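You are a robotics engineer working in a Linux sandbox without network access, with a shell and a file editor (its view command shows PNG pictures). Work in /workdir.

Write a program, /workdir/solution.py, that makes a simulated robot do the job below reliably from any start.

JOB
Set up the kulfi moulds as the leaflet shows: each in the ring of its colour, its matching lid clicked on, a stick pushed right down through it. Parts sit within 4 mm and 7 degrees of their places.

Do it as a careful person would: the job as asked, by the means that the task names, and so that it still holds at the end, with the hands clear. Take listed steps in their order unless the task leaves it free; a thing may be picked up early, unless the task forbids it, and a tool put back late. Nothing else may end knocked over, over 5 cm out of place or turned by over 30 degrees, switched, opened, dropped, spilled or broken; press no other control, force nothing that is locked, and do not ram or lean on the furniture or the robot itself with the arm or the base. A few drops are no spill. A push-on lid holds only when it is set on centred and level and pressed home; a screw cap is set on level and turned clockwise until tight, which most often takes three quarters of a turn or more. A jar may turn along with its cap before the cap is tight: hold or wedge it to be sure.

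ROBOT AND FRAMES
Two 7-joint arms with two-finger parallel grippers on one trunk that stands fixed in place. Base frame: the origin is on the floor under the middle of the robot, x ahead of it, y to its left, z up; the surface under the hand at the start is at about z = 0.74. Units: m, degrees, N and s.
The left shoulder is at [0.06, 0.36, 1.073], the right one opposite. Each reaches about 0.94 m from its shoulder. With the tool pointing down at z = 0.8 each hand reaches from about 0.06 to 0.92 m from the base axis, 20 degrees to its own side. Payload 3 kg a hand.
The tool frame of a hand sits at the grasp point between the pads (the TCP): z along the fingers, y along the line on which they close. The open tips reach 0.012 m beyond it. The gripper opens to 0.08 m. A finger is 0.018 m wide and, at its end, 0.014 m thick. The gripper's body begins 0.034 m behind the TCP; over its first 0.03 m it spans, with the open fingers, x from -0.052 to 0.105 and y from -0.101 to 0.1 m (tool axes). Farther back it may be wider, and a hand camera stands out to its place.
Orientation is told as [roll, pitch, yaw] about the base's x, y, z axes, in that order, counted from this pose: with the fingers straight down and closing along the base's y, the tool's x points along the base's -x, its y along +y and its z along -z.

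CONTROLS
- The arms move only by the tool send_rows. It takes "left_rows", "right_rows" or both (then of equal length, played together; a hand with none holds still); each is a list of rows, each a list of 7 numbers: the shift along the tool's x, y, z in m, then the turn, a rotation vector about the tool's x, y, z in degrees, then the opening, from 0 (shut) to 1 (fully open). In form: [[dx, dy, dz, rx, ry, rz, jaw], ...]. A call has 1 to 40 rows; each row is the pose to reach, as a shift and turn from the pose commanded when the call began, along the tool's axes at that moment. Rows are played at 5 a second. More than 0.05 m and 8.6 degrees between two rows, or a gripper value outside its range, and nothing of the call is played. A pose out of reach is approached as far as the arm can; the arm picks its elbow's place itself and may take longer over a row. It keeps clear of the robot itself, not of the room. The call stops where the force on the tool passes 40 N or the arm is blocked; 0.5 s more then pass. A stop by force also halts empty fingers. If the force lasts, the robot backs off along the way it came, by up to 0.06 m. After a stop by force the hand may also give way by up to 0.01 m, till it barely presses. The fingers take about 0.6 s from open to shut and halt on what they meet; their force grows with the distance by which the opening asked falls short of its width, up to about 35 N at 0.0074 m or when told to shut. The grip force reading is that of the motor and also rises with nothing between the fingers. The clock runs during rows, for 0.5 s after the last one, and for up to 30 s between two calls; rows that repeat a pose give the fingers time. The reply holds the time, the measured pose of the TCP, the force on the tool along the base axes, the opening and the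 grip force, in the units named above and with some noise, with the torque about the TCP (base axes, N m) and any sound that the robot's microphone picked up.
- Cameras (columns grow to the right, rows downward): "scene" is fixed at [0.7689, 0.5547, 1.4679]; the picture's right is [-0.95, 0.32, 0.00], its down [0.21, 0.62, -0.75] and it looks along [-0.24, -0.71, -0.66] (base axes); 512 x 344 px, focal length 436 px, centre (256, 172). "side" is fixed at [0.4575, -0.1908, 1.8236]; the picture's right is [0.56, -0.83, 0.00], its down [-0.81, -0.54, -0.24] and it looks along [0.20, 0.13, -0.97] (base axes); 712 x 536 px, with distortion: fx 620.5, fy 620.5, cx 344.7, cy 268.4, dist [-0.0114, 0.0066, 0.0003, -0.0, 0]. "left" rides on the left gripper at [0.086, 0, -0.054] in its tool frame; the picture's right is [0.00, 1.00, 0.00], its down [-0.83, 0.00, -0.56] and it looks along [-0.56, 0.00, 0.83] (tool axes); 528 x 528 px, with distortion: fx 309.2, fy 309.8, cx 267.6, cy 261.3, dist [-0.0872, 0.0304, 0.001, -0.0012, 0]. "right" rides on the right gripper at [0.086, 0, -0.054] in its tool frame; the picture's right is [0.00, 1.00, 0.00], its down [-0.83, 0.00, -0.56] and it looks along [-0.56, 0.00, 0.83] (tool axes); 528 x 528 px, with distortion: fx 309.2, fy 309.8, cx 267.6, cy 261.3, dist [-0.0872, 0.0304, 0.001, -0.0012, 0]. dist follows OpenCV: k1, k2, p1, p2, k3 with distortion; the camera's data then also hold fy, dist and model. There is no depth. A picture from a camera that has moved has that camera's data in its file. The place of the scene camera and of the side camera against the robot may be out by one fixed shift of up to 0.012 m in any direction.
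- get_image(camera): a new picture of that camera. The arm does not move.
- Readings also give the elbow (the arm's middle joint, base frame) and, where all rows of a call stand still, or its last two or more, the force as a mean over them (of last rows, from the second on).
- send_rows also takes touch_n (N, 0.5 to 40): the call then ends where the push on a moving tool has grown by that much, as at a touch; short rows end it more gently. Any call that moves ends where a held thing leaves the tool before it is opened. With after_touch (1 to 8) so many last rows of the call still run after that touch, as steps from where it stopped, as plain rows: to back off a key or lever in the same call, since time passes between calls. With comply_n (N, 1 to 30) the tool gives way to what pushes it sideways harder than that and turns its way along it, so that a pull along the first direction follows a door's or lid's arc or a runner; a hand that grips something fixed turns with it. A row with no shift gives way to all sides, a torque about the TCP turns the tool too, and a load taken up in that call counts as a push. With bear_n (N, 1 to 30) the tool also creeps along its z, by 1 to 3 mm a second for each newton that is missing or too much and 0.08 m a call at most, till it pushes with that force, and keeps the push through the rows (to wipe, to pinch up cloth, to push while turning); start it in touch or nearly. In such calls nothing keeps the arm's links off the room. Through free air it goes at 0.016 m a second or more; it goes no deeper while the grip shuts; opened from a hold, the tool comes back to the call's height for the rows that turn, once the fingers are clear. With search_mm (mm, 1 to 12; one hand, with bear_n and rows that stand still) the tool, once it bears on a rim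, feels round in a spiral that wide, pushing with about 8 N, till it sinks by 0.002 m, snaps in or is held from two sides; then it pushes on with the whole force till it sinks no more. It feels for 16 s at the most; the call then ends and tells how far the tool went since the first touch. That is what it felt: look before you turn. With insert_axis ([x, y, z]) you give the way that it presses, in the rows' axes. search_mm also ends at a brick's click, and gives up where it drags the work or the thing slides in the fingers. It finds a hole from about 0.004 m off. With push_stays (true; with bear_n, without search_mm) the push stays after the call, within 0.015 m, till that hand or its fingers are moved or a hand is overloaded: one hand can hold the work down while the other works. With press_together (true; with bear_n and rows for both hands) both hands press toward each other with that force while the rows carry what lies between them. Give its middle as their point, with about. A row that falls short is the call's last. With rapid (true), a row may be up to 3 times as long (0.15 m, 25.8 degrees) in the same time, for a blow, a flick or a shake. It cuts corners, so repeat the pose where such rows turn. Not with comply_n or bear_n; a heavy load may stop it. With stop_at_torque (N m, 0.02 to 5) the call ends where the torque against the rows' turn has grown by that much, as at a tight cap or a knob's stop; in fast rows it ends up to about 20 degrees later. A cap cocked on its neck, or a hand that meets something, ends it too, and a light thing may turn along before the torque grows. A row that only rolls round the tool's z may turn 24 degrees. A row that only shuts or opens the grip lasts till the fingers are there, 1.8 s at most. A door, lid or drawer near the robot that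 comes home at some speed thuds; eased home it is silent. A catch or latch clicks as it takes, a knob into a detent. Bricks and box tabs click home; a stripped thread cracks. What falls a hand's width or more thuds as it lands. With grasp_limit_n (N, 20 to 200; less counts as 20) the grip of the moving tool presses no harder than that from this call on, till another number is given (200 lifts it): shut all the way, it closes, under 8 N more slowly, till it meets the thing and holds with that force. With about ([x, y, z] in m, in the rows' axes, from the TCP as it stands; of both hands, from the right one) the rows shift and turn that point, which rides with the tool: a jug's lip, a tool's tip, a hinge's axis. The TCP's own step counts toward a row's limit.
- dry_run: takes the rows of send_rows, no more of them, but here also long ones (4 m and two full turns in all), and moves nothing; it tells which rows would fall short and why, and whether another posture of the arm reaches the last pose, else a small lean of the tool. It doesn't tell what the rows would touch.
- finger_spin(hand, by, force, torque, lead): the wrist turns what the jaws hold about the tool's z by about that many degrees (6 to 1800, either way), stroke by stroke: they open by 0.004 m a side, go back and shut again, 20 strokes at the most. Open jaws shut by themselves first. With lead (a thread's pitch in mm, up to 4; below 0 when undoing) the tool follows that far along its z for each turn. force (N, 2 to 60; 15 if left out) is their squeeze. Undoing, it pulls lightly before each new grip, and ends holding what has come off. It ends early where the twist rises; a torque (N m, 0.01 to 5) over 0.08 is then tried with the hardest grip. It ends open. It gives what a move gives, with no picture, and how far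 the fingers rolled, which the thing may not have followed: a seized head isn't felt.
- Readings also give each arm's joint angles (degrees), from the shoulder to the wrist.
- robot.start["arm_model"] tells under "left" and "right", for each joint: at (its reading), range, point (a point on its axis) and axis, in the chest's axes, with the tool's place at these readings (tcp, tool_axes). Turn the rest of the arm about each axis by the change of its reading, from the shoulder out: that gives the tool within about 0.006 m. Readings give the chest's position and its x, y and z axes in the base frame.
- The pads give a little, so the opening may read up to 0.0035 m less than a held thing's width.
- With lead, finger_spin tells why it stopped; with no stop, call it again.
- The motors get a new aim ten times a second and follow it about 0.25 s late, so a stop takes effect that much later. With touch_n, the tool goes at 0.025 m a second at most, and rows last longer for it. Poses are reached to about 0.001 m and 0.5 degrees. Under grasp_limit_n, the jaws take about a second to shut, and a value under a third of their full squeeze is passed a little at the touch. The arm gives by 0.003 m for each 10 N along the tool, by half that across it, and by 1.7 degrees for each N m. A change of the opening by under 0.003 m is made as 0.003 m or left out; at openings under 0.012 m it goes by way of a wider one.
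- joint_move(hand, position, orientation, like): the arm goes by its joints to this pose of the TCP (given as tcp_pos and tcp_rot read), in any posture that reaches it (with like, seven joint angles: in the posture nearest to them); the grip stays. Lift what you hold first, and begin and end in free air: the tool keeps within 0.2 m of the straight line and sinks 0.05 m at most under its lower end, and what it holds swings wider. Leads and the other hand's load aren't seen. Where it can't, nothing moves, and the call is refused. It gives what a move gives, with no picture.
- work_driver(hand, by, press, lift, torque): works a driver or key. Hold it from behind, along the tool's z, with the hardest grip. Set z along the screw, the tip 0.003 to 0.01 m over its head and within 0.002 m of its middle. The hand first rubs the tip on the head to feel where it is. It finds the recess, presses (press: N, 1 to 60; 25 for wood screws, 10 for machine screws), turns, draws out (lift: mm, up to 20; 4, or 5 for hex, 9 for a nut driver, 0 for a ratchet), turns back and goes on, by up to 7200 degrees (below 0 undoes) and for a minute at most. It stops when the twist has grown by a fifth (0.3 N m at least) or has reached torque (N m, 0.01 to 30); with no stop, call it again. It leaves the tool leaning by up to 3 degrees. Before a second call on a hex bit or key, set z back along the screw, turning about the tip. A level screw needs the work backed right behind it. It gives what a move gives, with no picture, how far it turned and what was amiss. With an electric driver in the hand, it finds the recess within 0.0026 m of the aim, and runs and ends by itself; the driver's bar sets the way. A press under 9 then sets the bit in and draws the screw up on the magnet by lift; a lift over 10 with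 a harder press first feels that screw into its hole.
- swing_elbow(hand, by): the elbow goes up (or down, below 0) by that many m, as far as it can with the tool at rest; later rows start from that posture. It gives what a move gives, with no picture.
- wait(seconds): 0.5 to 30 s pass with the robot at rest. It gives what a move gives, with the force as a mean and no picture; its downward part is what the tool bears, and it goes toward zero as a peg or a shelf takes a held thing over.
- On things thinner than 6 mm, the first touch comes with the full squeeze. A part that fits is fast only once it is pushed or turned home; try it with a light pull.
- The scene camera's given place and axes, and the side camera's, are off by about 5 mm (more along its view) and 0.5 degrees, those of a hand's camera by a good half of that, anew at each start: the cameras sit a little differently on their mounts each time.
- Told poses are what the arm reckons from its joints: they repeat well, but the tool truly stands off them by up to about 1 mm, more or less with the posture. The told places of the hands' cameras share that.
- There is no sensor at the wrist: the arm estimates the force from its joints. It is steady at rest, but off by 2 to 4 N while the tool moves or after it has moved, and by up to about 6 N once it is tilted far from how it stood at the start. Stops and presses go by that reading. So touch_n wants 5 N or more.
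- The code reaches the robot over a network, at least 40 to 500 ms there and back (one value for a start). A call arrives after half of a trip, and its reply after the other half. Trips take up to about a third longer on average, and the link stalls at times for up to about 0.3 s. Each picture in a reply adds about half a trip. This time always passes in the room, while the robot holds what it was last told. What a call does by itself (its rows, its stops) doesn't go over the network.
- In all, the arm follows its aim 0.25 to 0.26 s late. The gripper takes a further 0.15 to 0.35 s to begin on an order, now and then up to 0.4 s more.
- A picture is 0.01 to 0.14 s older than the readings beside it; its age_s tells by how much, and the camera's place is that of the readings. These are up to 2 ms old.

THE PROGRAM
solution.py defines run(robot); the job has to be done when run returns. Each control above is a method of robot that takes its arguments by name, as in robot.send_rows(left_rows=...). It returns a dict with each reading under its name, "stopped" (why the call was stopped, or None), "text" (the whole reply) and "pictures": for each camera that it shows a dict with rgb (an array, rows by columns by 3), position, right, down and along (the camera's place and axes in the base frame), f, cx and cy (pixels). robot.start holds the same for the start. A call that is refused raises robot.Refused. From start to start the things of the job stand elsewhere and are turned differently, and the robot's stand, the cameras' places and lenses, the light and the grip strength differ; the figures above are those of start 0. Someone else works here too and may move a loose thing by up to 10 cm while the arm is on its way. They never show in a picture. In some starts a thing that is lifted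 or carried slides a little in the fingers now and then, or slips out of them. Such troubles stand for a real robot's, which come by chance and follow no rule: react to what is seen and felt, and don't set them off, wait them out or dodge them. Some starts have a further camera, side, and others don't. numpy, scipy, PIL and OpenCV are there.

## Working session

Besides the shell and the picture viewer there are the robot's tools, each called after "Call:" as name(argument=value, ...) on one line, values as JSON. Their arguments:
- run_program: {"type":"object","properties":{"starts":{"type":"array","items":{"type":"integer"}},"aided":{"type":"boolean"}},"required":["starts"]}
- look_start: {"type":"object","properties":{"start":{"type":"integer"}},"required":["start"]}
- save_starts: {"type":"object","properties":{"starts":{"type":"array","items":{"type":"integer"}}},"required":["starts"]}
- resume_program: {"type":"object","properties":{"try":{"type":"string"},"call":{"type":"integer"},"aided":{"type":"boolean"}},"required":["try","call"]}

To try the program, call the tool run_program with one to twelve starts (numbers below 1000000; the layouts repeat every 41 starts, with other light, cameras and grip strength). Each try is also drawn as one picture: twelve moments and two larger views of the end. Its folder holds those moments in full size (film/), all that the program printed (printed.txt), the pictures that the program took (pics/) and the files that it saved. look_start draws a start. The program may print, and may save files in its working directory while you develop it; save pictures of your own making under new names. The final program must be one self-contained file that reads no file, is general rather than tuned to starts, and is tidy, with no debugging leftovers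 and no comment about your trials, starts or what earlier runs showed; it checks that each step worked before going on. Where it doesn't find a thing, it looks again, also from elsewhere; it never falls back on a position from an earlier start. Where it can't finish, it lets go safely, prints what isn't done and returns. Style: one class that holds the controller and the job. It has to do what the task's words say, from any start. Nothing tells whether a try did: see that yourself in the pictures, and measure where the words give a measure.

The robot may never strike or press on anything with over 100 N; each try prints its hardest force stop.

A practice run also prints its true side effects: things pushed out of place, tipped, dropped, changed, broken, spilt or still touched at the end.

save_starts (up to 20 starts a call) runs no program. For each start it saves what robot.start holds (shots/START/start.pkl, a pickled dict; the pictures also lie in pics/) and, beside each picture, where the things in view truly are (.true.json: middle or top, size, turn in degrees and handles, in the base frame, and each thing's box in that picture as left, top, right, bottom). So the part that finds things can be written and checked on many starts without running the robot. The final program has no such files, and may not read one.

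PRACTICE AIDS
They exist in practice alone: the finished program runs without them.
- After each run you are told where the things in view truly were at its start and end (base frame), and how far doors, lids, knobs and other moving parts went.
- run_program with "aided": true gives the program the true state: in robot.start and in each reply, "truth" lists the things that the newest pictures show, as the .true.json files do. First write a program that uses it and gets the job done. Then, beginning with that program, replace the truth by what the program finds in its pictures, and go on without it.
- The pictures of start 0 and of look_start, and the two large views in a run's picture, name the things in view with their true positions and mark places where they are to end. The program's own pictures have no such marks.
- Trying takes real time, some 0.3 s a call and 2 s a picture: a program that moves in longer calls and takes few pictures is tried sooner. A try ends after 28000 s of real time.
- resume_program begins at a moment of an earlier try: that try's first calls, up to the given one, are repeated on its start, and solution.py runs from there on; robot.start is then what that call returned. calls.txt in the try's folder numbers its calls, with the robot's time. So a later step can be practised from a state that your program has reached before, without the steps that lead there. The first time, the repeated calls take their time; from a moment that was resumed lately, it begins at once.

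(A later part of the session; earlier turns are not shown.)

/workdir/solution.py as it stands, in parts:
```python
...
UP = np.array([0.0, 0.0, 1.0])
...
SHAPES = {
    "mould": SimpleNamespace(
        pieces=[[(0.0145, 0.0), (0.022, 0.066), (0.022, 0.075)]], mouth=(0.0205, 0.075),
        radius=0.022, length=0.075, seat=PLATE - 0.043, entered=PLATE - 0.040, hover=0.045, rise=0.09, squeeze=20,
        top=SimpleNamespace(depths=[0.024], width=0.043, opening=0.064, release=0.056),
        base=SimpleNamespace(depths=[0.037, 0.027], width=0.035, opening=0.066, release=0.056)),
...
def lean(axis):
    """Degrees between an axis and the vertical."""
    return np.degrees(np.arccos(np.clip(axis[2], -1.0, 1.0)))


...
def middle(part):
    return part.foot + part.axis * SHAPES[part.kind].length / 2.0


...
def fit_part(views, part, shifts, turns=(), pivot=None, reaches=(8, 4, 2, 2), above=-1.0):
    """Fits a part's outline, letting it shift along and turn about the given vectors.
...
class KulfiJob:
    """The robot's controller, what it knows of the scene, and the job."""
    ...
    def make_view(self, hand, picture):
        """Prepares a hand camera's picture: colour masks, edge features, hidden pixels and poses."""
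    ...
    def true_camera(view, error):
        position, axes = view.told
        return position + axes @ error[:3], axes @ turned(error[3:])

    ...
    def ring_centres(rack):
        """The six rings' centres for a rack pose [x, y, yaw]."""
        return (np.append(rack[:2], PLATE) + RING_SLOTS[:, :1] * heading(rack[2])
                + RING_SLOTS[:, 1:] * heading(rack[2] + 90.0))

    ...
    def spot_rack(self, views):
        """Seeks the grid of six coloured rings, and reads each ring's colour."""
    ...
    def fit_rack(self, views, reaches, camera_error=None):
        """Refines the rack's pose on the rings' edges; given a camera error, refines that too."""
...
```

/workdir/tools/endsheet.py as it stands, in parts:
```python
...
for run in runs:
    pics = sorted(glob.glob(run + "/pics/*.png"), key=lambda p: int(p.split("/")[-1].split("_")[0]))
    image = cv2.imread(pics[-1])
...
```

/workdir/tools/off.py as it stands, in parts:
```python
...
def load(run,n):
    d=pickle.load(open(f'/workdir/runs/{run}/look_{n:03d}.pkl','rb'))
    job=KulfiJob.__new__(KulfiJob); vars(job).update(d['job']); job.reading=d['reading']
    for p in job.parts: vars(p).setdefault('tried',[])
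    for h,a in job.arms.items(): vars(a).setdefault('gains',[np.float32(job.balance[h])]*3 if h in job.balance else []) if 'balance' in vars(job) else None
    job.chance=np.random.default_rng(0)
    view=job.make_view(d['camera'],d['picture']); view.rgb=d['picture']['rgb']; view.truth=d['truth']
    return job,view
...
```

```bash
cd /workdir; sed -n 1375,1934p solution.py
```

```text
        return None

    # ---------------------------------------------------------------- finding things

    def look_at(self, hand, point, yaw, tilt=-12.0, height=0.30):
        """Takes a picture with the point in the clear part of the hand camera's view."""
        pose = np.array([point[0], point[1], BOARD + height, yaw, tilt])
        pose[:3] -= heading(yaw) * (height * np.tan(np.radians(20.0 + tilt)) - 0.086)
        if not self.arms[hand].held:
            self.arms[hand].opening = FULL_OPENING
        self.travel(hand, pose)
        return self.look(hand)

    def look_round(self, hand, point, turn=0.0):
        """Takes pictures of a place from three sides."""
        facing, side = self.facing(hand, point) + turn, self.arms[hand].side
        stops = [(facing + side * yaw, height) for yaw, height in ((-100.0, 0.19), (-20.0, 0.23), (60.0, 0.19))]
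        if abs(stops[0][0] - self.arms[hand].yaw) > abs(stops[-1][0] - self.arms[hand].yaw):
            stops.reverse()
        return [self.look_at(hand, point, yaw, 0.0, height) for yaw, height in stops]

    def nearer_hand(self, point):
        return self.holder() or min(HANDS, key=lambda hand: np.linalg.norm(point[:2] - self.arms[hand].shoulder[:2])
                                    + 0.08 * self.arms[hand].parked)

    def find_rack(self, views):
        """Seeks the rack in the given views, and then from above several places."""
        places = [np.array([0.68, y]) for y in (0.0, -0.25, 0.25, -0.45, 0.45)]
        while not self.spot_rack(views):
            if not places:
                raise RuntimeError("the rack was not found")
            views = [self.look_at(self.nearer_hand(places[0]), places.pop(0), 0.0)]

    def measure_rack(self, hand, camera_error=None):
        """Measures the rack from three sides; given a camera error, refines that too."""
        for turn in (0.0, 20.0, -20.0):
            views = self.look_round(hand, self.rack, turn)
            if self.fit_rack([without(view, self.in_state("held", "set")) for view in views],
                             (12, 8, 4, 3, 2, 2), camera_error):
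                for view in views:
                    view.position, view.axes = self.true_camera(view, self.arms[hand].camera_error)
                return views
            self.find_rack(views)
        raise RuntimeError("the rack's rings could not be made out")

    def survey(self):
        """Finds the rack and all parts, and how both hand cameras really sit."""
        self.find_rack([self.make_view(hand, self.robot.start["pictures"][hand]) for hand in HANDS])
        self.parts = [SimpleNamespace(name=f"{colour} ring's {kind}", kind=kind, ring=ring, state="lost", steps=0,
                                      colour="bamboo" if kind == "stick" else colour, foot=None, axis=UP, jammed=False,
                                      stuck_at=None, tried=[])
                      for kind in SHAPES for ring, colour in enumerate(self.order)]
        views = []
        for hand in reversed(HANDS):
            views += self.measure_rack(hand, self.arms[hand].camera_error)
            views += [self.look_at(hand, self.rack[:2] + [ahead, 0.22 * self.arms[hand].side], 0.0)
                      for ahead in (0.12, -0.01)]
        self.note_sticks(views)
        for least, part in itertools.product((0.62, 0.62, 0.5), self.parts):
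            if part.kind != "stick" and part.state == "lost":
                self.locate_standing(views, part, least=least)

    def note_sticks(self, views):
        """Hands the standing sticks that are not known yet to the rings that need one."""
        known = [part for part in self.in_state("loose") if part.kind == "stick"]
        found = sorted((stick for stick in self.spot_standing_sticks(views) if all(
            np.linalg.norm(middle(stick) - middle(part)) > 0.015 for part in known)), key=lambda stick: stick.foot[1])
        for part, stick in zip([part for part in self.in_state("lost") if part.kind == "stick"], found):
            self.note(part, stick, 0.0)
        found = sorted(found + known, key=lambda stick: stick.foot[1])
        if len(found) > 3 and not self.fixtures:
            first, last = found[0].foot, found[-1].foot
            self.holder_yaw = yaw = bearing(last - first) - 90.0
            centre = (first + last) / 2.0
            self.fixtures = [[*centre[:2], yaw, 0.014, 0.12, 0.0, BOARD + HOLDER_HEIGHT]] + [
                [*(centre + (0.185 + 0.024 * step) * heading(yaw))[:2], yaw, 0.1, 0.22, 0.0,
                 TABLE + 0.04 * (step + 1)] for step in range(7)]

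    def note_entered(self, views, ring):
        """Takes note of a ring's lost parts that show in their own places, and of what must be beneath them."""
        for part in self.in_state("lost"):
            if part.ring == ring and self.sits(views, part):
                part.state, base = "loose", self.beneath(part)
                if base and base.state == "lost":
                    base.foot, base.axis, base.state = self.seat(base), UP, "set"

    def search(self, part):
        """Looks for a lost part: where it was last, and then all over the table."""
        last = self.rack[:2] if part.foot is None else middle(part)[:2]
        places = sorted((self.rack[:2] + offset for offset in SEARCH_OFFSETS), key=lambda xy: np.linalg.norm(xy - last))
        for place in [last] + places:
            for _ in range(2):
                views = self.look_round(self.nearer_hand(place), place, 20.0 * (part.steps % 3 - 1))
                if np.linalg.norm(self.seat(part)[:2] - place) < 0.12:
                    self.note_entered(views, part.ring)
                if part.kind == "stick":
                    self.note_sticks(views)
                if part.state == "lost" and not self.locate_tumbled(views, part, place):
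                    break
                if np.linalg.norm(middle(part)[:2] - place) < 0.09:
                    return
                place, part.state = middle(part)[:2], "lost"
        part.steps += MAX_STEPS // 3
        raise RuntimeError(f"the {part.name} was not found")

    def refresh(self, view, centre):
        """Checks the standing moulds and lids round a place against a view, and follows moved ones."""
        for part in self.in_state("loose"):
            if part.kind != "stick" and lean(part.axis) < 8.0 and np.linalg.norm(part.foot[:2] - centre[:2]) < 0.2:
                score, share = likeness(self.unexplained(view, part), part)
                if share > 0.6 and score < 0.45 and not self.locate_standing([view], part, 0.14) and score < 0.15:
                    part.state = "lost"

    def sight(self, hand, part):
        """Looks at a part from the hand that is about to take it; true if it is still where it was."""
        view, before = self.look(hand), middle(part)
        if part.state == "held":
            self.sight_offered(part, [*self.side_views, view])
        else:
            self.refresh(view, before)
            view = self.unblocked(view, part)
            least = 0.25 if part.kind == "stick" and lean(part.axis) > 80.0 else 0.4
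            if (part.state != "lost" and shown_share(view, part) > 0.15
                    and not self.note(part, fit_loose([view], part, 0.004), least)):
                part.state = "lost"
        return part.state != "lost" and np.linalg.norm(middle(part) - before) < 0.012

    def sight_offered(self, part, views):
        """Measures from the other hand's views how a part lies in one hand, where it may have swung round."""
        hand = self.holder()
        position, axes = self.measured(hand)

        def fit(angle, slide):
            swing = turned(np.radians(angle) * axes[:, 1])
            guess = carried(part, (part.foot + slide * part.axis - position, part.axis), position, swing)
            return fit_part(views, guess, (axes * [0.003, 0.002, 0.003]).T,
                            [0.1 * axes[:, 1], 0.02 * np.cross(axes[:, 1], guess.axis)], position, (16, 8, 4, 2, 2))

        slides = (0.0, 0.008, -0.008)
        fitted = best_fit(fit(0.0, slide) for slide in slides)
        if fitted.support < 0.54 and len(views) == 1:
            fitted = best_fit(itertools.starmap(fit, itertools.product(range(-60, 61, 15), slides)))
        if fitted.support < 0.35:
            raise RuntimeError(f"the {part.name} could not be made out in the other hand")
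        self.note_grip(hand, fitted, position, axes)

    # ---------------------------------------------------------------- taking a part

    def fetch(self, part, waiting=()):
        """Takes a part and lifts it, after putting aside what is in the way."""
        movable = [other.name for other in self.neighbours(part)
                   if other.state == "loose" and other.kind != "stick" and other.name not in waiting]
        for _ in range(8):
            if part.state == "lost":
                self.search(part)
                return
            grasp = self.plan(part, movable)
            if grasp is None and self.swap_stick(part):
                return
            grasp = grasp or self.plan_closely(part, movable)
            if grasp is None:
                self.nudge(part)
                return
            if grasp.blockers:
                self.fetch(grasp.blockers[0], [*waiting, part.name])
                self.put_aside()
                continue
            if grasp.reverse:
                part.foot, part.axis = reversed_part(part).foot, -part.axis
            self.make_ready(grasp.hand)
            part.tried.append((grasp.hand, grasp.yaw, grasp.tilt))
            if self.take(part, grasp):
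                self.shift(grasp.hand, (0.04 if part.kind == "stick" else 0.015) * way_out(part, grasp), step=0.008)
                return
        raise RuntimeError(f"the {part.name} could not be approached")

    def swap_stick(self, part):
        """Leaves a stick that cannot be gripped for the last ring, if one that still stands can stand in for it."""
        spares = [other for other in self.in_state("loose")
                  if other.kind == part.kind == "stick" and other.ring > part.ring and lean(other.axis) < 20.0]
        for first, second in zip([part] + spares, spares):
            first.foot, first.axis, second.foot, second.axis = second.foot, second.axis, first.foot, first.axis
        return bool(spares)

    def take(self, part, grasp):
        """Brings the fingers round a part, looking twice on the way, and grips; false if things have changed."""
        hand = grasp.hand

        def clear():
            return self.sight(hand, part) and self.grasp_cost(part, grasp, least_gap=LEAST_GAP / 2.0)[0] < np.inf

        def hovering(distance):
            return shifted(grasp_pose(part, grasp), distance * way_out(part, grasp))

        self.arms[hand].opening = grasp_opening(grasp)
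        self.go_over(hand, hovering(HOVER))
        if not clear():
            return False
        self.follow(hand, [hovering(LOW_HOVER)], step=0.015)
        if not clear():
            return False
        self.close_in(part, grasp)
        return True

    def close_in(self, part, grasp):
        """Feels the last of the way to a part, and grips it; for a flat stick, the tips go down to what it lies on."""
        hand, goal = grasp.hand, grasp_pose(part, grasp)[:3]
        flat, slack = grasp.hold is SHAPES["stick"].base and lean(part.axis) > 80.0, self.push(hand)
        rest = goal - 0.004 * flat * UP - self.measured(hand)[0]
        if self.shift(hand, rest, step=0.002 if flat else 0.004, touch_n=7.0):
            short = self.measured(hand)[0] - goal
            if np.linalg.norm(short) > (0.012 if flat else 0.006):
                self.back_off(part, grasp, f"the hand met something on its way to the {part.name}")
            self.unload(hand, slack)
            if flat:
                part.foot = part.foot + short[2] * UP
                self.shift(hand, -0.0015 * UP)
        self.grip(part, grasp)

    def nudge(self, part):
        """Slides a part that cannot be gripped where it is into the open; else it waits till another is set."""
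        manners = itertools.product((False, True), (0.0, 0.0075, -0.0075))
        plan = next(filter(None, (self.plan_nudge(part, *manner) for manner in manners)), None)
        if plan is None:
            part.stuck_at = len(self.in_state("set"))
            raise RuntimeError(f"no hand can get at the {part.name}")
        hand, pose = plan.hand, plan.pose
        part.tried.append((hand, *pose[3:]))
        self.arms[hand].opening = plan.opening
        self.travel(hand, shifted(pose, LOW_HOVER * UP))
        part.state, slack = "lost", self.push(hand)
        beyond = 0.007 * (plan.pressing or part.kind == "stick")
        touched = self.shift(hand, -(LOW_HOVER + beyond) * UP, step=0.004, touch_n=5.0)
        self.unload(hand, slack)
        if (touched or not plan.pressing) and self.height(hand) < pose[2] + 0.007 + 0.018 * abs(part.axis[2]):
            if plan.pressing:
                self.shift(hand, -0.0014 * UP)
            self.shift(hand, plan.way, step=0.004, touch_n=9.0)
            part.foot = part.foot + 0.5 * (self.measured(hand)[0] - pose[:3]) * [1.0, 1.0, 0.0]
        self.shift(hand, LOW_HOVER * UP, step=0.01)

    def holder(self):
        """The hand that holds a part, if any."""
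        return next((hand for hand in HANDS if self.arms[hand].held), None)

    def look_aslant(self, part, grasp):
        """Takes a picture of an offered part from beside the way on which the hand will come for it."""
        self.arms[grasp.hand].opening = FULL_OPENING
        yaw = grasp.yaw - 45.0 * self.arms[grasp.hand].side
        self.go_over(grasp.hand, np.array([*(middle(part) - 0.11 * heading(yaw) + 0.10 * UP), yaw, 28.0]))
        return self.look(grasp.hand)

    def hand_over(self):
        """Passes a part that is held by its base to the other hand, which takes it by its top end."""
        giver, taker = self.holder(), other_hand(self.holder())
        arm = self.arms[giver]
        part, top, held_at = arm.held, SHAPES[arm.held.kind].top, pitch(arm.grip[1])
        wanted = min(TILTS, key=lambda angle: self.best_placing(taker, part, top_grip(part.kind, angle))[0]
                     + abs(angle) / 8.0 + max(0.0, 84.0 - held_at - angle, held_at + angle - 170.0))
        tilt = np.clip((held_at + wanted) / 2.0, 42.0, 85.0)
        self.travel(giver, np.array([*MEETING_POINT, -90.0 * arm.side, tilt]))
        grasp = SimpleNamespace(hand=taker, hold=top, depth=top.depths[0], yaw=90.0 * arm.side, tilt=tilt, aside=0.0)
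        self.side_views = [self.look_aslant(part, grasp)]
        self.sight_offered(part, self.side_views)
        if abs(pitch(arm.grip[1]) - held_at) > 15.0 or not self.take(part, grasp):
            raise RuntimeError(f"the {part.name} has shifted in the fingers")
        arm.held = None
        self.release(giver, arm.grasp.hold.opening)
        self.shift(giver, -0.08 * self.measured(giver)[1][:, 2], step=0.01)
        self.park(giver)

    def put_aside(self):
        """Sets the held part, if any, down on a free spot of the table before the board; a stick is laid down."""
        hand = self.holder()
        if hand is None:
            return
        arm, part = self.arms[hand], self.arms[hand].held
        others = [middle(other)[:2] for other in self.neighbours(part)]
        spot = min((self.rack[:2] + [-0.19, y] for y in np.arange(-0.36, 0.37, 0.03)),
                   key=lambda xy: abs(xy[1] - 0.12 * arm.side)
                   + 10.0 * max([0.14 - np.linalg.norm(xy - other) for other in others] + [0.0]))
        upright = arm.grasp.hold is SHAPES[part.kind].top
        if part.kind == "stick":
            tilt = np.clip((pitch(arm.grip[1]) + 20.0) % 180.0 - 110.0, -28.0, 14.0)
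        else:
            tilt = pitch(arm.grip[1]) if upright else min(arm.grasp.tilt, 14.0)
        pose = np.array([*spot, TABLE + 0.035, self.facing(hand, spot) - 90.0 * arm.side, tilt])
        load = carried(part, arm.grip, 0.0, tool_axes(pose))
        self.travel(hand, shifted(pose, -np.append(middle(load)[:2], lowest(load))))
        slack = self.push(hand)
        self.shift(hand, -0.04 * UP, step=0.004, touch_n=6.0)
        self.unload(hand, slack)
        self.release(hand, arm.grasp.hold.opening)
        self.shift(hand, 0.07 * UP, step=0.015)
        if part.kind == "stick" or not upright or not self.sight(hand, part):
            part.state = "lost"

    # ---------------------------------------------------------------- setting a part

    def beneath(self, part):
        """The part that this one goes onto or into, if any."""
        index = [other.name for other in self.parts].index(part.name) - len(self.order)
        return self.parts[index] if index >= 0 else None

    def entry(self, part):
        """The middle of the opening at which a part's foot enters."""
        base = self.beneath(part)
        if base is None:
            return self.ring_centres(self.rack)[part.ring]
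        return base.foot + SHAPES[base.kind].length * base.axis

    def feel_grip(self, hand, view, near):
        """Measures how the held part sits between the fingers.

        A stick's tip only stands out well enough to be used when it is near its opening.
        """
        arm, part = self.arms[hand], self.arms[hand].held
        across, closing, along = view.tool.T
        if part.kind == "stick":
            slid = changed(part, foot=part.foot - stick_slide(view, part) * part.axis)
            fitted = fit_part([view], slid, [0.0005 * closing], [0.005 * across], view.tcp, (6, 4, 2, 2))
            swing = turned(np.radians(stick_swing(view, fitted.foot) * near) * closing)
            fitted.foot, fitted.axis = view.tcp + swing @ (fitted.foot - view.tcp), swing @ fitted.axis
        else:
            fitted = best_fit(fit_part([view], changed(part, foot=part.foot - slide * part.axis),
                                       [0.001 * across, 0.0005 * closing, 0.003 * along], [0.04 * closing],
                                       view.tcp, (12, 8, 4, 2, 2))
                              for slide in np.arange(-0.007, arm.grasp.depth, 0.007))
        if fitted.support < 0.35:
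            raise RuntimeError(f"the {part.name} could not be made out in the fingers")
        self.note_grip(hand, fitted, view.tcp, view.tool)

    def fit_seated(self, views, part, play=1.0, reaches=(6, 4, 2, 2)):
        """Fits a part that stands in the rack, where it can lean and rise by some play."""
        above = self.entry(part)[2] + 0.003 if part.kind == "stick" else PLATE + 0.012
        return fit_part([self.unblocked(view, part) for view in views], part, np.diag([0.001, 0.001, 0.0004 * play]),
                        0.02 * play * np.eye(3)[:2], self.ring_centres(self.rack)[part.ring], reaches, above)

    def sight_entry(self, view, part):
        """Measures the opening for a held part; false if it is not where it was."""
        base = self.beneath(part)
        if base is None:
            return self.fit_rack([without(view, self.in_state("held", "set"))], (8, 4, 2, 2))
        return self.note(base, self.fit_seated([view], base), 0.4) and lean(base.axis) < ASKEW

    def line_up(self, hand, part):
        """Brings the held part upright just over its opening."""
        arm = self.arms[hand]
        yaw = self.best_placing(hand, part, arm.grip)[1]
        self.travel(hand, holding_pose(arm.grip, self.entry(part) + SHAPES[part.kind].hover * UP, yaw))
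        view = self.look(hand)
        self.feel_grip(hand, view, near=False)
        if not self.sight_entry(view, part):
            self.inspect()
            raise RuntimeError(f"the place for the {part.name} was not as expected")
        for _ in range(4):
            self.follow(hand, [holding_pose(arm.grip, self.entry(part) + 0.007 * UP, yaw)], step=0.015)
            self.feel_grip(hand, self.look(hand), near=True)
            offset = (self.entry(part) - part.foot) * [1.0, 1.0, 0.0]
            if np.linalg.norm(offset) < 0.002 and lean(part.axis) < 2.0:
                if np.linalg.norm(offset) > 0.0004:
                    self.shift(hand, offset)
                return
        raise RuntimeError(f"the {part.name} could not be lined up")

    def snapped(self):
        return "snap" in self.reading.get("heard", "")

    def bear_down(self, hand, part, home, slack):
        """Presses step by step till a lid snaps or a stick stands on the bottom, with the tool at the height home."""
        for _ in range(14):
            if part.kind == "lid" and self.snapped():
                break
            height, force = self.height(hand), self.push(hand)
            stopped = self.shift(hand, -np.clip(height - home - 0.002, 0.003, 0.045) * UP,
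                                 step=0.001 if part.kind == "lid" else 0.004)
            stalled = height - self.height(hand) < 0.0008 and self.push(hand) > force + 2.0
            if stopped or self.push(hand) - slack > 31.0 or part.kind == "stick" and stalled and height < home + 0.003:
                break
        snapped, left = self.snapped(), self.height(hand) - home
        self.unload(hand, slack)
        if part.kind == "stick":
            return abs(left) < 0.003
        return snapped or part.state != "held" and abs(left) < 0.0017

    def install(self, hand, part):
        """Sets the held part in its place, presses it home and lets go."""
        shape = SHAPES[part.kind]
        self.line_up(hand, part)
        slack = self.push(hand)
        self.shift(hand, (shape.entered - 0.008 - part.foot[2]) * UP, step=0.004, touch_n=6.0)
        entered = part.foot[2] < shape.entered or self.snapped()
        if not entered or part.kind == "stick" and abs(stick_swing(self.look(hand), self.entry(part)) - 1.0) > 3.5:
            self.shift(hand, (self.entry(part)[2] + 0.012 - part.foot[2]) * UP)
            raise RuntimeError(f"the {part.name} did not enter")
        home = part.kind == "mould" or self.bear_down(hand, part, self.height(hand) + shape.seat - part.foot[2], slack)
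        self.release(hand, shape.top.release)
        self.shift(hand, 0.07 * UP, step=0.015)
        if not home:
            raise RuntimeError(f"the {part.name} is not surely home")
        if not self.sits([self.look(hand)], part):
            part.state = "set"
            self.inspect()

    def is_entered(self, part):
        """Whether a part stands upright in its own opening."""
        return (np.linalg.norm(part.foot[:2] - self.seat(part)[:2]) < SEAT_TOLERANCE and lean(part.axis) < 8.0
                and part.foot[2] < SHAPES[part.kind].entered + 0.004)

    def press_home(self, part):
        """Presses on the top of a lid or stick that is in its opening, with the fingers shut."""
        top, length = part.foot + SHAPES[part.kind].length * part.axis, SHAPES[part.kind].length
        parts = [other for other in self.neighbours(part) if other.ring != part.ring]
        poses = [np.array([*(top + FINGERTIP * UP + 0.004 * heading(yaw) * (part.kind == "stick")), yaw, 0.0])
                 for yaw in YAWS]
        hand, pose = min(itertools.product(HANDS, poses), key=lambda way: (
            self.pose_cost(*way, 0.0, 0.07 * UP, parts)[0] + 0.7 * self.arms[way[0]].parked))
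        self.arms[hand].opening = 0.0
        self.travel(hand, shifted(pose, 0.03 * UP))
        home, slack = self.seat(part)[2] + length + FINGERTIP, self.push(hand)
        self.shift(hand, (home - 0.004 - self.height(hand)) * UP, step=0.004, touch_n=6.0)
        pressed = self.bear_down(hand, part, home, slack)
        self.shift(hand, 0.04 * UP, step=0.01)
        if not pressed:
            part.state, part.jammed = "lost", part.kind == "lid"
            raise RuntimeError(f"the {part.name} did not go home")
        part.foot, part.axis, part.state = self.seat(part), UP, "set"

    def sits(self, views, part):
        """Whether the views show a part in its place; it counts as set if so, and else as lost."""
        fitted = self.fit_seated(views, changed(part, foot=self.seat(part), axis=UP))
        offset = middle(fitted) - self.seat(part) - SHAPES[part.kind].length / 2.0 * UP
        good = (np.linalg.norm(offset[:2]) < SEAT_TOLERANCE and abs(offset[2]) < 0.0035 and lean(fitted.axis) < 7.0
                and self.note(part, fitted, 0.47))
        part.state = "set" if good else "lost"
        return good

    def stack(self, ring):
        """The parts that are set in a ring, from the bottom up."""
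        return [part for part in self.in_state("set") if part.ring == ring]

    def leans(self, views, ring):
        """Whether the views show a ring's stack askew; its parts get their poses accordingly."""
        stack, centre = self.stack(ring), self.ring_centres(self.rack)[ring]
        for part in stack:
            part.foot, part.axis = self.seat(part), UP
        if not stack:
            return False
        witness = stack[:2][-1]
        guesses = [changed(witness, foot=centre + (witness.foot[2] - PLATE) * axis, axis=axis)
                   for axis in [UP] + [unit(UP + 0.22 * heading(yaw)) for yaw in range(0, 360, 45)]]
        fitted = best_fit(self.fit_seated(views, guess, 6.0, (10, 8, 6, 4, 2, 2)) for guess in guesses)
        if fitted.support < 0.45 or lean(fitted.axis) < ASKEW:
            return False
        for part in stack:
            part.foot = fitted.foot + (SHAPES[part.kind].seat - SHAPES[witness.kind].seat) * fitted.axis
            part.axis = fitted.axis
        return True

    def straighten(self, ring):
        """Grips the top of a stack that is askew in its ring, and stands it upright."""
        part = self.stack(ring)[-1]
        grasp = self.plan(part, []) or self.plan_closely(part, [])
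        if grasp is None:
            self.put_aside()
            raise RuntimeError(f"no free hand can straighten the {part.name}")
        hand = grasp.hand
        self.arms[hand].opening = grasp_opening(grasp)
        self.travel(hand, shifted(grasp_pose(part, grasp), LOW_HOVER * part.axis))
        try:
            self.close_in(part, grasp)
            self.follow(hand, [holding_pose(self.arms[hand].grip, self.seat(part), grasp.yaw)], step=0.003)
        finally:
            self.release(hand, grasp.hold.release)
            part.state = "set"
            self.shift(hand, 0.07 * UP, step=0.015)

    # ---------------------------------------------------------------- the job

    def inspect(self):
        """Measures the rack anew, straightens what is askew in it, and checks the top of each stack."""
        rings = range(len(self.order))
        for rounds_left in (3, 2, 1, 0):
            views = self.measure_rack(self.nearer_hand(self.rack))
            askew = [ring for ring in rings if self.leans(views, ring)]
            if not askew or not rounds_left:
                break
            for ring in askew:
                self.attempt(self.straighten, ring)
        for ring in rings:
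            for part in reversed(self.stack(ring)):
                if self.sits(views, part):
                    break

    def next_part(self):
        """The part to see to: a lost one first, and else the next in the leaflet's order."""
        due = [part for part in self.in_state("lost", "loose", "held")
               if part.steps < MAX_STEPS and part.stuck_at != len(self.in_state("set"))]
        ready = [part for part in due if not self.beneath(part) or self.beneath(part).state == "set"]
        lost = [part for part in due if part.state == "lost" and not self.holder()]
        return (lost + ready + [None])[0]

    def advance(self, part):
        """Takes the next step that brings a part nearer to its place."""
        hand = self.holder()
        arm = self.arms.get(hand)
        if arm and (arm.held is not part or arm.setbacks > 2):
            self.put_aside()
        elif part.state == "lost":
            self.search(part)
        elif part.state == "loose" and (not self.is_entered(part) or part.jammed):
            self.fetch(part)
        elif part.state == "loose" and part.kind == "mould":
            part.state = "set"
        elif part.state == "loose":
            self.press_home(part)
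        elif arm.grasp.hold is SHAPES[part.kind].base and can_pass(part.kind, arm.grip):
            self.hand_over()
        elif arm.grasp.hold is SHAPES[part.kind].top and self.best_placing(hand, part, arm.grip)[0] < np.inf:
            self.install(hand, part)
        else:
            self.put_aside()

    def attempt(self, action, *arguments):
        """Carries out an action, and tells whether it went without a setback."""
        try:
            action(*arguments)
            return True
        except (RuntimeError, self.robot.Refused) as setback:
            print(f"Setback: {setback}")
            for arm in self.arms.values():
                arm.setbacks += 1
            return False

    def set_up(self):
        """Works through the parts, and again after each inspection that finds something amiss."""
        for _ in range(3):
            while self.next_part():
                part = self.next_part()
                part.steps += 1
                self.attempt(self.advance, part)
            self.attempt(self.put_aside)
            if self.attempt(self.inspect) and not self.in_state("lost", "loose"):
                return
            for part in self.in_state("lost", "loose"):
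                if part.steps:
                    part.state, part.steps, part.stuck_at = "lost", MAX_STEPS // 2, None

    def run(self):
        if self.attempt(self.survey) or self.attempt(self.survey):
            self.set_up()
        self.attempt(self.put_aside)
        for hand in HANDS:
            self.attempt(self.park, hand)
        missing = [part.name for part in self.parts if part.state != "set"] if self.parts else ["everything"]
        print("Not done: " + ", ".join(missing) if missing else "All six moulds are set up.")


def run(robot):
    KulfiJob(robot).run()
```

```bash
cd /workdir; sed -n 760,880p solution.py; cat tools/off.py | head -60; ls runs/027_start40/pics | head -8; head -c 600 runs/027_start40/calls.txt
```

```text
        return SimpleNamespace(
            shoulder=points[1] + self.robot.start["chest position"],
            span=np.linalg.norm(points[3] - points[1]) + np.linalg.norm(points[4] - points[3]),
            length=wrist @ along, offset=np.linalg.norm(np.cross(wrist, along)),
            side=1.0 if hand == "left" else -1.0, roll_range=model["range"][6],
            yaw=0.0, opening=FULL_OPENING, squeeze=200, parked=False, held=None, grasp=None, grip=None, setbacks=0,
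            mounts=[], gains=[], camera_error=np.zeros(6))

    # ---------------------------------------------------------------- pictures

    def look(self, hand):
        return self.make_view(hand, self.robot.get_image(camera=hand)["pictures"][hand])

    def make_view(self, hand, picture):
        """Prepares a hand camera's picture: colour masks, edge features, hidden pixels and poses."""
        image = self.balanced(hand, cv2.GaussianBlur(picture["rgb"].astype(np.float32), (0, 0), 0.7))
        hue, saturation, value = hue_planes(image)
        masks = {colour: (hue > low) & (hue < high) & (saturation > least) & (value > 8)
                 for colour, (low, high, least) in HUES.items()}
        reddish = hue + 40.0 * saturation > 25.0
        masks["red"] &= reddish
        masks["pink"] &= ~reddish
        wood = wooden(image)
        red, green, blue = cv2.split(image)
        hidden = np.ones(hue.shape, np.float32)
        hidden[5:-5, 5:-5] = 0.0
        view = SimpleNamespace(
            told=(np.array(picture["position"], float),
                  np.array([picture["right"], picture["down"], picture["along"]], float).T),
            focal=np.array([picture["f"], picture.get("fy", picture["f"])]),
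            centre=np.array([picture["cx"], picture["cy"]]),
            distortion=np.array(picture.get("dist", np.zeros(5)), float),
            masks={colour: mask.astype(np.float32) for colour, mask in masks.items()},
            features=cv2.merge([red - green, green - blue, (red + green + blue) / 4.5])
            * np.float32(110.0 / np.median(value)),
            value=value / np.median(value[wood] if wood.sum() > 1000 else value), hidden=hidden)
        view.position, view.axes = view.told
        self.mount_view(hand, view)
        return view

    def balanced(self, hand, image):
        """A picture without its camera's colour cast, which the gripper's body tells roughly and the board well."""
        gains = self.arms[hand].gains
        gain = np.median(gains, axis=0) if gains else gain_for(image[-12:-2, 100:-100], BODY_RGB)
        for _ in range(3):
            wood = wooden(image * gain)
            if wood.mean() < 0.08:
                break
            gain = gain_for(image[wood], WOOD_RGB)
        else:
            gains.append(gain)
        return image * (np.median(gains, axis=0) if gains else gain)

    def mount_view(self, hand, view):
        """Gives a hand camera's view its corrected pose and the tool's, and hides the fingers."""
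        arm = self.arms[hand]
        position, axes = self.measured(hand)
        arm.mounts.append(np.column_stack([axes.T @ view.axes, axes.T @ (view.position - position)]))
        mount = np.mean(arm.mounts, axis=0)
        view.tool = view.axes @ mount[:, :3].T
        view.tcp = view.position - view.tool @ mount[:, 3]
        view.position, view.axes = self.true_camera(view, arm.camera_error)
        if arm.held:
            self.carry_along(hand, view.tcp, view.tool)
        corners = [np.array(list(itertools.product(*zip(*box))))
                   for box in finger_boxes(self.reading[hand + "_grip_width"])]
        corners.append(np.array(list(itertools.product((-0.02, 0.02), (-0.1, 0.1), (-0.06, -0.036)))))
        fingers = painted(view, [view.tcp + box @ view.tool.T for box in corners], grow=3)
        view.hidden = np.maximum(view.hidden, fingers)

    @staticmethod
    def true_camera(view, error):
        position, axes = view.told
        return position + axes @ error[:3], axes @ turned(error[3:])

    # ---------------------------------------------------------------- the rack

    @staticmethod
    def ring_centres(rack):
        """The six rings' centres for a rack pose [x, y, yaw]."""
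        return (np.append(rack[:2], PLATE) + RING_SLOTS[:, :1] * heading(rack[2])
                + RING_SLOTS[:, 1:] * heading(rack[2] + 90.0))

    def seat(self, part):
        """Where the foot of a part belongs."""
        return np.append(self.ring_centres(self.rack)[part.ring, :2], SHAPES[part.kind].seat)

    def spot_rack(self, views):
        """Seeks the grid of six coloured rings, and reads each ring's colour."""
        cell = 0.003
        xs, ys = (np.arange(low, high, cell) for low, high in WORK_SPACE.T[:2])
        plane = np.stack(np.broadcast_arrays(xs[:, None], ys, PLATE), axis=-1)
        distance = cell * np.hypot(*np.mgrid[-12:13, -12:13])
        band, hole = np.abs(distance - 0.026) < 0.004, distance < 0.016
        kernel = (band / band.sum() - hole / hole.sum()).astype(np.float32)
        ringness = np.zeros((len(COLOURS),) + plane.shape[:2], np.float32)
        for view in views:
            pixels = project(view, plane)
            for layer, colour in zip(ringness, COLOURS):
                np.maximum(layer, cv2.filter2D(sample(view.masks[colour], pixels), -1, kernel), out=layer)
        any_ring, best = ringness.max(axis=0), (0.0, None, None)
        for yaw in np.arange(-90.0, 90.0, 3.0):
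            slots = np.round(self.ring_centres([0.0, 0.0, yaw])[:, :2] / cell).astype(int)
            total = sum(np.roll(any_ring, -slot, axis=(0, 1)) for slot in slots) / len(slots)
            i, j = np.unravel_index(total.argmax(), total.shape)
            if total[i, j] > best[0]:
                best = (total[i, j], np.array([xs[i], ys[j], yaw]), slots + [i, j])
        if best[0] < 0.45:
            return False
        self.rack = best[1]
        if not self.order:
            shares = ringness[:, best[2][:, 0], best[2][:, 1]].T
            self.order = [COLOURS[k] for k in linear_sum_assignment(shares, maximize=True)[1]]
        return True

    def fit_rack(self, views, reaches, camera_error=None):
        """Refines the rack's pose on the rings' edges; given a camera error, refines that too."""
        centre = np.append(self.rack[:2], PLATE)
        rings = [circle(ring, UP, RING_RADIUS, 40) for ring in self.ring_centres(self.rack)]

        def pixels(view, ring, x):
import sys,pickle,json,time,glob,os,copy
sys.path.insert(0,'/workdir/tools'); from sheet import sheet
exec(open('/workdir/clean.py').read())
def load(run,n):
    d=pickle.load(open(f'/workdir/runs/{run}/look_{n:03d}.pkl','rb'))
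    job=KulfiJob.__new__(KulfiJob); vars(job).update(d['job']); job.reading=d['reading']
    for p in job.parts: vars(p).setdefault('tried',[])
    for h,a in job.arms.items(): vars(a).setdefault('gains',[np.float32(job.balance[h])]*3 if h in job.balance else []) if 'balance' in vars(job) else None
    job.chance=np.random.default_rng(0)
    view=job.make_view(d['camera'],d['picture']); view.rgb=d['picture']['rgb']; view.truth=d['truth']
    return job,view
def bgr(view): return cv2.cvtColor(view.rgb,cv2.COLOR_RGB2BGR)
def grey(m): return cv2.cvtColor(np.clip(m*255,0,255).astype(np.uint8),cv2.COLOR_GRAY2BGR)
def draw(im,view,part,col=(255,255,255)):
    for q in project(view,outline(view,part.kind,part.foot,part.axis)[0]): cv2.circle(im,tuple(np.round(q*4).astype(int)),2,col,-1,cv2.LINE_AA,2)
    return im
def tname(part): return {"mould": part.colour + " mould", "lid": part.colour + " mould lid", "stick": "bamboo stick"}[part.kind]
def terr(part,truth):
    mid=part.foot+part.axis*SHAPES[part.kind].length/2; c=[t for t in truth if t['name']==tname(part)]
    if not c: return None
    return min((mid-t['centre'] for t in c),key=np.linalg.norm)*1000
def loadmany(run,ns,state=None):
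    job,_=load(run,state or ns[-1]); views=[]
    for n in ns:
        d=pickle.load(open(f'/workdir/runs/{run}/look_{n:03d}.pkl','rb')); job.reading=d['reading']
        v=job.make_view(d['camera'],d['picture']); v.rgb=d['picture']['rgb']; v.truth=d['truth']; views.append(v)
    return job,views
LAB={'purple':(200,0,140),'pink':(200,150,255),'red':(0,0,255),'yellow':(0,230,255),'green':(0,200,0),'blue':(255,100,0)}
def labels(view):
    im=np.zeros(view.hidden.shape+(3,),np.uint8)
    for c,col in LAB.items(): im[view.masks[c]>0]=col
    return im
def fmt(v,n=3): return np.round(np.asarray(v,float),n).tolist()
000_left.json
000_left.png
000_right.json
000_right.png
000_scene.json
000_scene.png
000_side.json
000_side.png
1 2.5 s send_rows
2 5.2 s send_rows
3 5.3 s get_image
4 8.4 s send_rows
5 8.5 s get_image
6 11.6 s send_rows
7 11.7 s get_image
8 15.8 s send_rows
9 16.9 s send_rows
10 17.0 s get_image
11 18.6 s send_rows
12 18.6 s get_image
13 22.0 s send_rows
14 26.2 s send_rows
15 26.3 s get_image
16 29.4 s send_rows
17 29.5 s get_image
18 32.6 s send_rows
19 32.7 s get_image
20 36.7 s send_rows
21 38.0 s send_rows
22 38.0 s get_image
23 39.6 s send_rows
24 39.6 s get_image
25 62.4 s send_rows
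26 62.5 s get_image
27 64.5 s send_rows
28 64.5 s get_image
29 67.9 s send_rows
30 70.5 s send_rows
31 71.9 s send
```

```bash
cd /workdir; sed -n 880,900p solution.py; cat > tools/endfit.py <<'EOF'
import glob, json, sys
exec(open('/workdir/solution.py').read())
ORDER = ["green", "yellow", "red", "purple", "pink", "blue"]
def picture(path):
    data = json.load(open(path.replace(".png", ".json")))
    data["rgb"] = cv2.cvtColor(cv2.imread(path), cv2.COLOR_BGR2RGB)
    return data
for run in sorted(glob.glob(sys.argv[1])):
    paths = sorted(glob.glob(run + "/pics/*.png"), key=lambda p: int(p.split("/")[-1].split("_")[0]))
    hand = paths[-1].split("_")[-1][:-4]
    job = KulfiJob.__new__(KulfiJob)
    job.arms = {hand: SimpleNamespace(gains=[], camera_error=np.zeros(6))}
    job.mount_view = lambda hand, view: None
    job.order, job.parts, job.rack = None, [], None
    own = [p for p in paths if p.endswith(hand + ".png")]
    early = [job.make_view(hand, picture(p)) for p in own[1:4]]
    job.spot_rack(early)
    error = np.zeros(6)
    job.fit_rack(early, (12, 8, 4, 3, 2, 2), error)
    views = [job.make_view(hand, picture(p)) for p in paths[-3:]]
    for view in views:
        view.position, view.axes = job.true_camera(view, error)
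    out = []
    for ring, colour in enumerate(job.order):
        centre = job.ring_centres(job.rack)[ring]
        lid = SimpleNamespace(kind="lid", colour=colour, foot=np.append(centre[:2], SHAPES["lid"].seat + 0.002), axis=UP)
        fit = fit_part(views, lid, 0.005 * np.eye(3), 0.15 * np.eye(3)[:2], reaches=(10, 6, 4, 2, 2))
        out.append((colour, np.linalg.norm(middle(fit)[:2] - centre[:2]), middle(fit)[2], lean(fit.axis), fit.support))
    known = np.mean([z for c, _, z, _, _ in out if c not in ("pink", "purple")])
    print(run[-7:], " | ".join(f"{c[:3]} {1e3*d:.1f}mm dz{1e3*(z-known):+.1f} {l:.1f}deg" for c, d, z, l, s in out), f" z={known:.4f} min support {min(o[4] for o in out):.2f}")
EOF
python3 tools/endfit.py 'runs/027_*'
```

```text
        def pixels(view, ring, x):
            if camera_error is not None:
                view.position, view.axes = self.true_camera(view, camera_error + x[5:])
            return project(view, centre + [x[0], x[1], 0.0] + (ring - centre) @ turned(x[2:5]).T)

        def marks(x):
            return [(view, loop_normals(pixels(view, ring, x)), colour,
                     lambda x, view=view, ring=ring: pixels(view, ring, x))
                    for view in views for ring, colour in zip(rings, self.order)]

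        spread = [0.01, 0.01, 0.0003, 0.0003, 0.05] + [0.003] * 3 + [0.005] * 3
        x, support = fit_edges(marks, spread[:5] if camera_error is None else spread, reaches)
        if support < 0.45:
            return False
        self.rack = self.rack + [x[0], x[1], np.degrees(x[4])]
        if camera_error is not None:
            camera_error += x[5:]
        return True

    # ---------------------------------------------------------------- the parts

start40 gre 0.6mm dz-0.0 0.7deg | yel 0.6mm dz+0.1 0.2deg | red 1.2mm dz-0.2 0.2deg | pur 0.5mm dz+0.0 0.3deg | pin 0.5mm dz+0.2 0.2deg | blu 0.3mm dz+0.0 0.3deg  z=0.8347 min support 0.69
start68 gre 0.8mm dz-0.2 0.6deg | yel 0.9mm dz-0.0 0.4deg | red 1.2mm dz+0.2 0.3deg | pur 0.6mm dz-0.4 0.2deg | pin 0.9mm dz+0.0 0.2deg | blu 0.5mm dz-0.0 0.4deg  z=0.8350 min support 0.68
start69 gre 1.5mm dz-0.1 0.4deg | yel 1.1mm dz+0.0 0.2deg | red 1.2mm dz-0.1 0.3deg | pur 0.9mm dz+0.0 0.3deg | pin 0.2mm dz+0.4 0.2deg | blu 0.6mm dz+0.2 0.2deg  z=0.8348 min support 0.71
start70 gre 0.8mm dz-0.1 0.2deg | yel 0.4mm dz+0.1 0.3deg | red 1.1mm dz+0.0 0.2deg | pur 0.5mm dz-0.1 0.5deg | pin 0.3mm dz+0.2 0.1deg | blu 0.6mm dz-0.1 0.3deg  z=0.8350 min support 0.68
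start71 gre 1.2mm dz-0.1 0.9deg | yel 0.4mm dz+0.1 0.3deg | red 0.5mm dz-0.0 0.1deg | pur 1.5mm dz+0.0 0.5deg | pin 0.7mm dz+0.3 0.1deg | blu 1.3mm dz+0.0 0.4deg  z=0.8338 min support 0.75
start72 gre 0.7mm dz-0.0 0.8deg | yel 1.4mm dz+0.1 0.2deg | red 1.4mm dz-0.1 0.2deg | pur 0.6mm dz+0.1 0.4deg | pin 0.4mm dz+0.4 0.2deg | blu 0.6mm dz+0.1 0.5deg  z=0.8345 min support 0.76
start73 gre 0.5mm dz-0.2 0.5deg | yel 0.9mm dz-0.0 0.1deg | red 0.1mm dz-0.2 0.2deg | pur 1.1mm dz+0.2 0.3deg | pin 0.5mm dz+0.5 0.3deg | blu 0.8mm dz+0.4 0.3deg  z=0.8349 min support 0.65
start74 gre 0.6mm dz-0.2 0.6deg | yel 0.5mm dz+0.0 0.3deg | red 1.2mm dz-0.3 0.9deg | pur 0.9mm dz-0.0 0.7deg | pin 0.8mm dz+0.4 0.3deg | blu 0.4mm dz+0.5 0.5deg  z=0.8345 min support 0.63
start75 gre 0.5mm dz-0.1 0.4deg | yel 0.6mm dz-0.0 0.1deg | red 0.9mm dz+0.1 0.4deg | pur 1.0mm dz+0.0 0.2deg | pin 0.3mm dz+0.1 0.2deg | blu 1.3mm dz+0.1 0.4deg  z=0.8354 min support 0.77
start76 gre 1.0mm dz-0.2 0.6deg | yel 0.5mm dz-0.0 0.2deg | red 1.1mm dz-0.0 0.2deg | pur 0.9mm dz-0.0 0.3deg | pin 0.4mm dz+0.2 0.1deg | blu 0.6mm dz+0.2 0.7deg  z=0.8346 min support 0.66
start77 gre 0.9mm dz-0.2 0.5deg | yel 0.6mm dz+0.1 0.1deg | red 0.7mm dz-0.0 0.2deg | pur 0.7mm dz-0.3 0.6deg | pin 0.6mm dz+0.4 0.2deg | blu 0.6mm dz+0.2 0.1deg  z=0.8352 min support 0.64
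start78 gre 1.0mm dz+0.0 0.4deg | yel 0.9mm dz+0.1 0.3deg | red 1.3mm dz-0.3 0.1deg | pur 1.4mm dz+0.4 0.2deg | pin 1.1mm dz+0.5 0.3deg | blu 0.6mm dz+0.2 0.2deg  z=0.8349 min support 0.70
```

```bash
cd /workdir; for s in 69 75 78 71 77; do echo "== $s"; grep -v -E "^[0-9]+ [0-9.]+ s (send_rows|get_image)$" runs/027_start$s/calls.txt | head; done
cat > tools/strip.py <<'EOF'
import glob, sys, cv2, numpy as np
run, first, last, out = sys.argv[1], int(sys.argv[2]), int(sys.argv[3]), sys.argv[4]
pics = sorted(glob.glob(run + "/pics/*.png"), key=lambda p: int(p.split("/")[-1].split("_")[0]))
pics = [p for p in pics if not p.endswith(("scene.png", "side.png"))][first:last]
tiles = []
for p in pics:
    image = cv2.resize(cv2.rotate(cv2.imread(p), cv2.ROTATE_180), (220, 220), interpolation=cv2.INTER_AREA)
    cv2.putText(image, p.split("/")[-1][:-4], (4, 16), cv2.FONT_HERSHEY_SIMPLEX, 0.5, (0, 255, 255), 1)
    tiles.append(image)
while len(tiles) % 8:
    tiles.append(np.zeros_like(tiles[0]))
cv2.imwrite(out, np.vstack([np.hstack(tiles[i:i + 8]) for i in range(0, len(tiles), 8)]))
EOF
ls runs/027_start77/pics/*.png | wc -l; ls runs/027_start71/pics/*.png | wc -l
python3 tools/strip.py runs/027_start77 88 120 view/s77.png; python3 tools/strip.py runs/027_start71 38 62 view/s71.png
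```

```text
== 69
== 75
== 78
== 71
== 77
135 240.6 s joint_move
129
115
```

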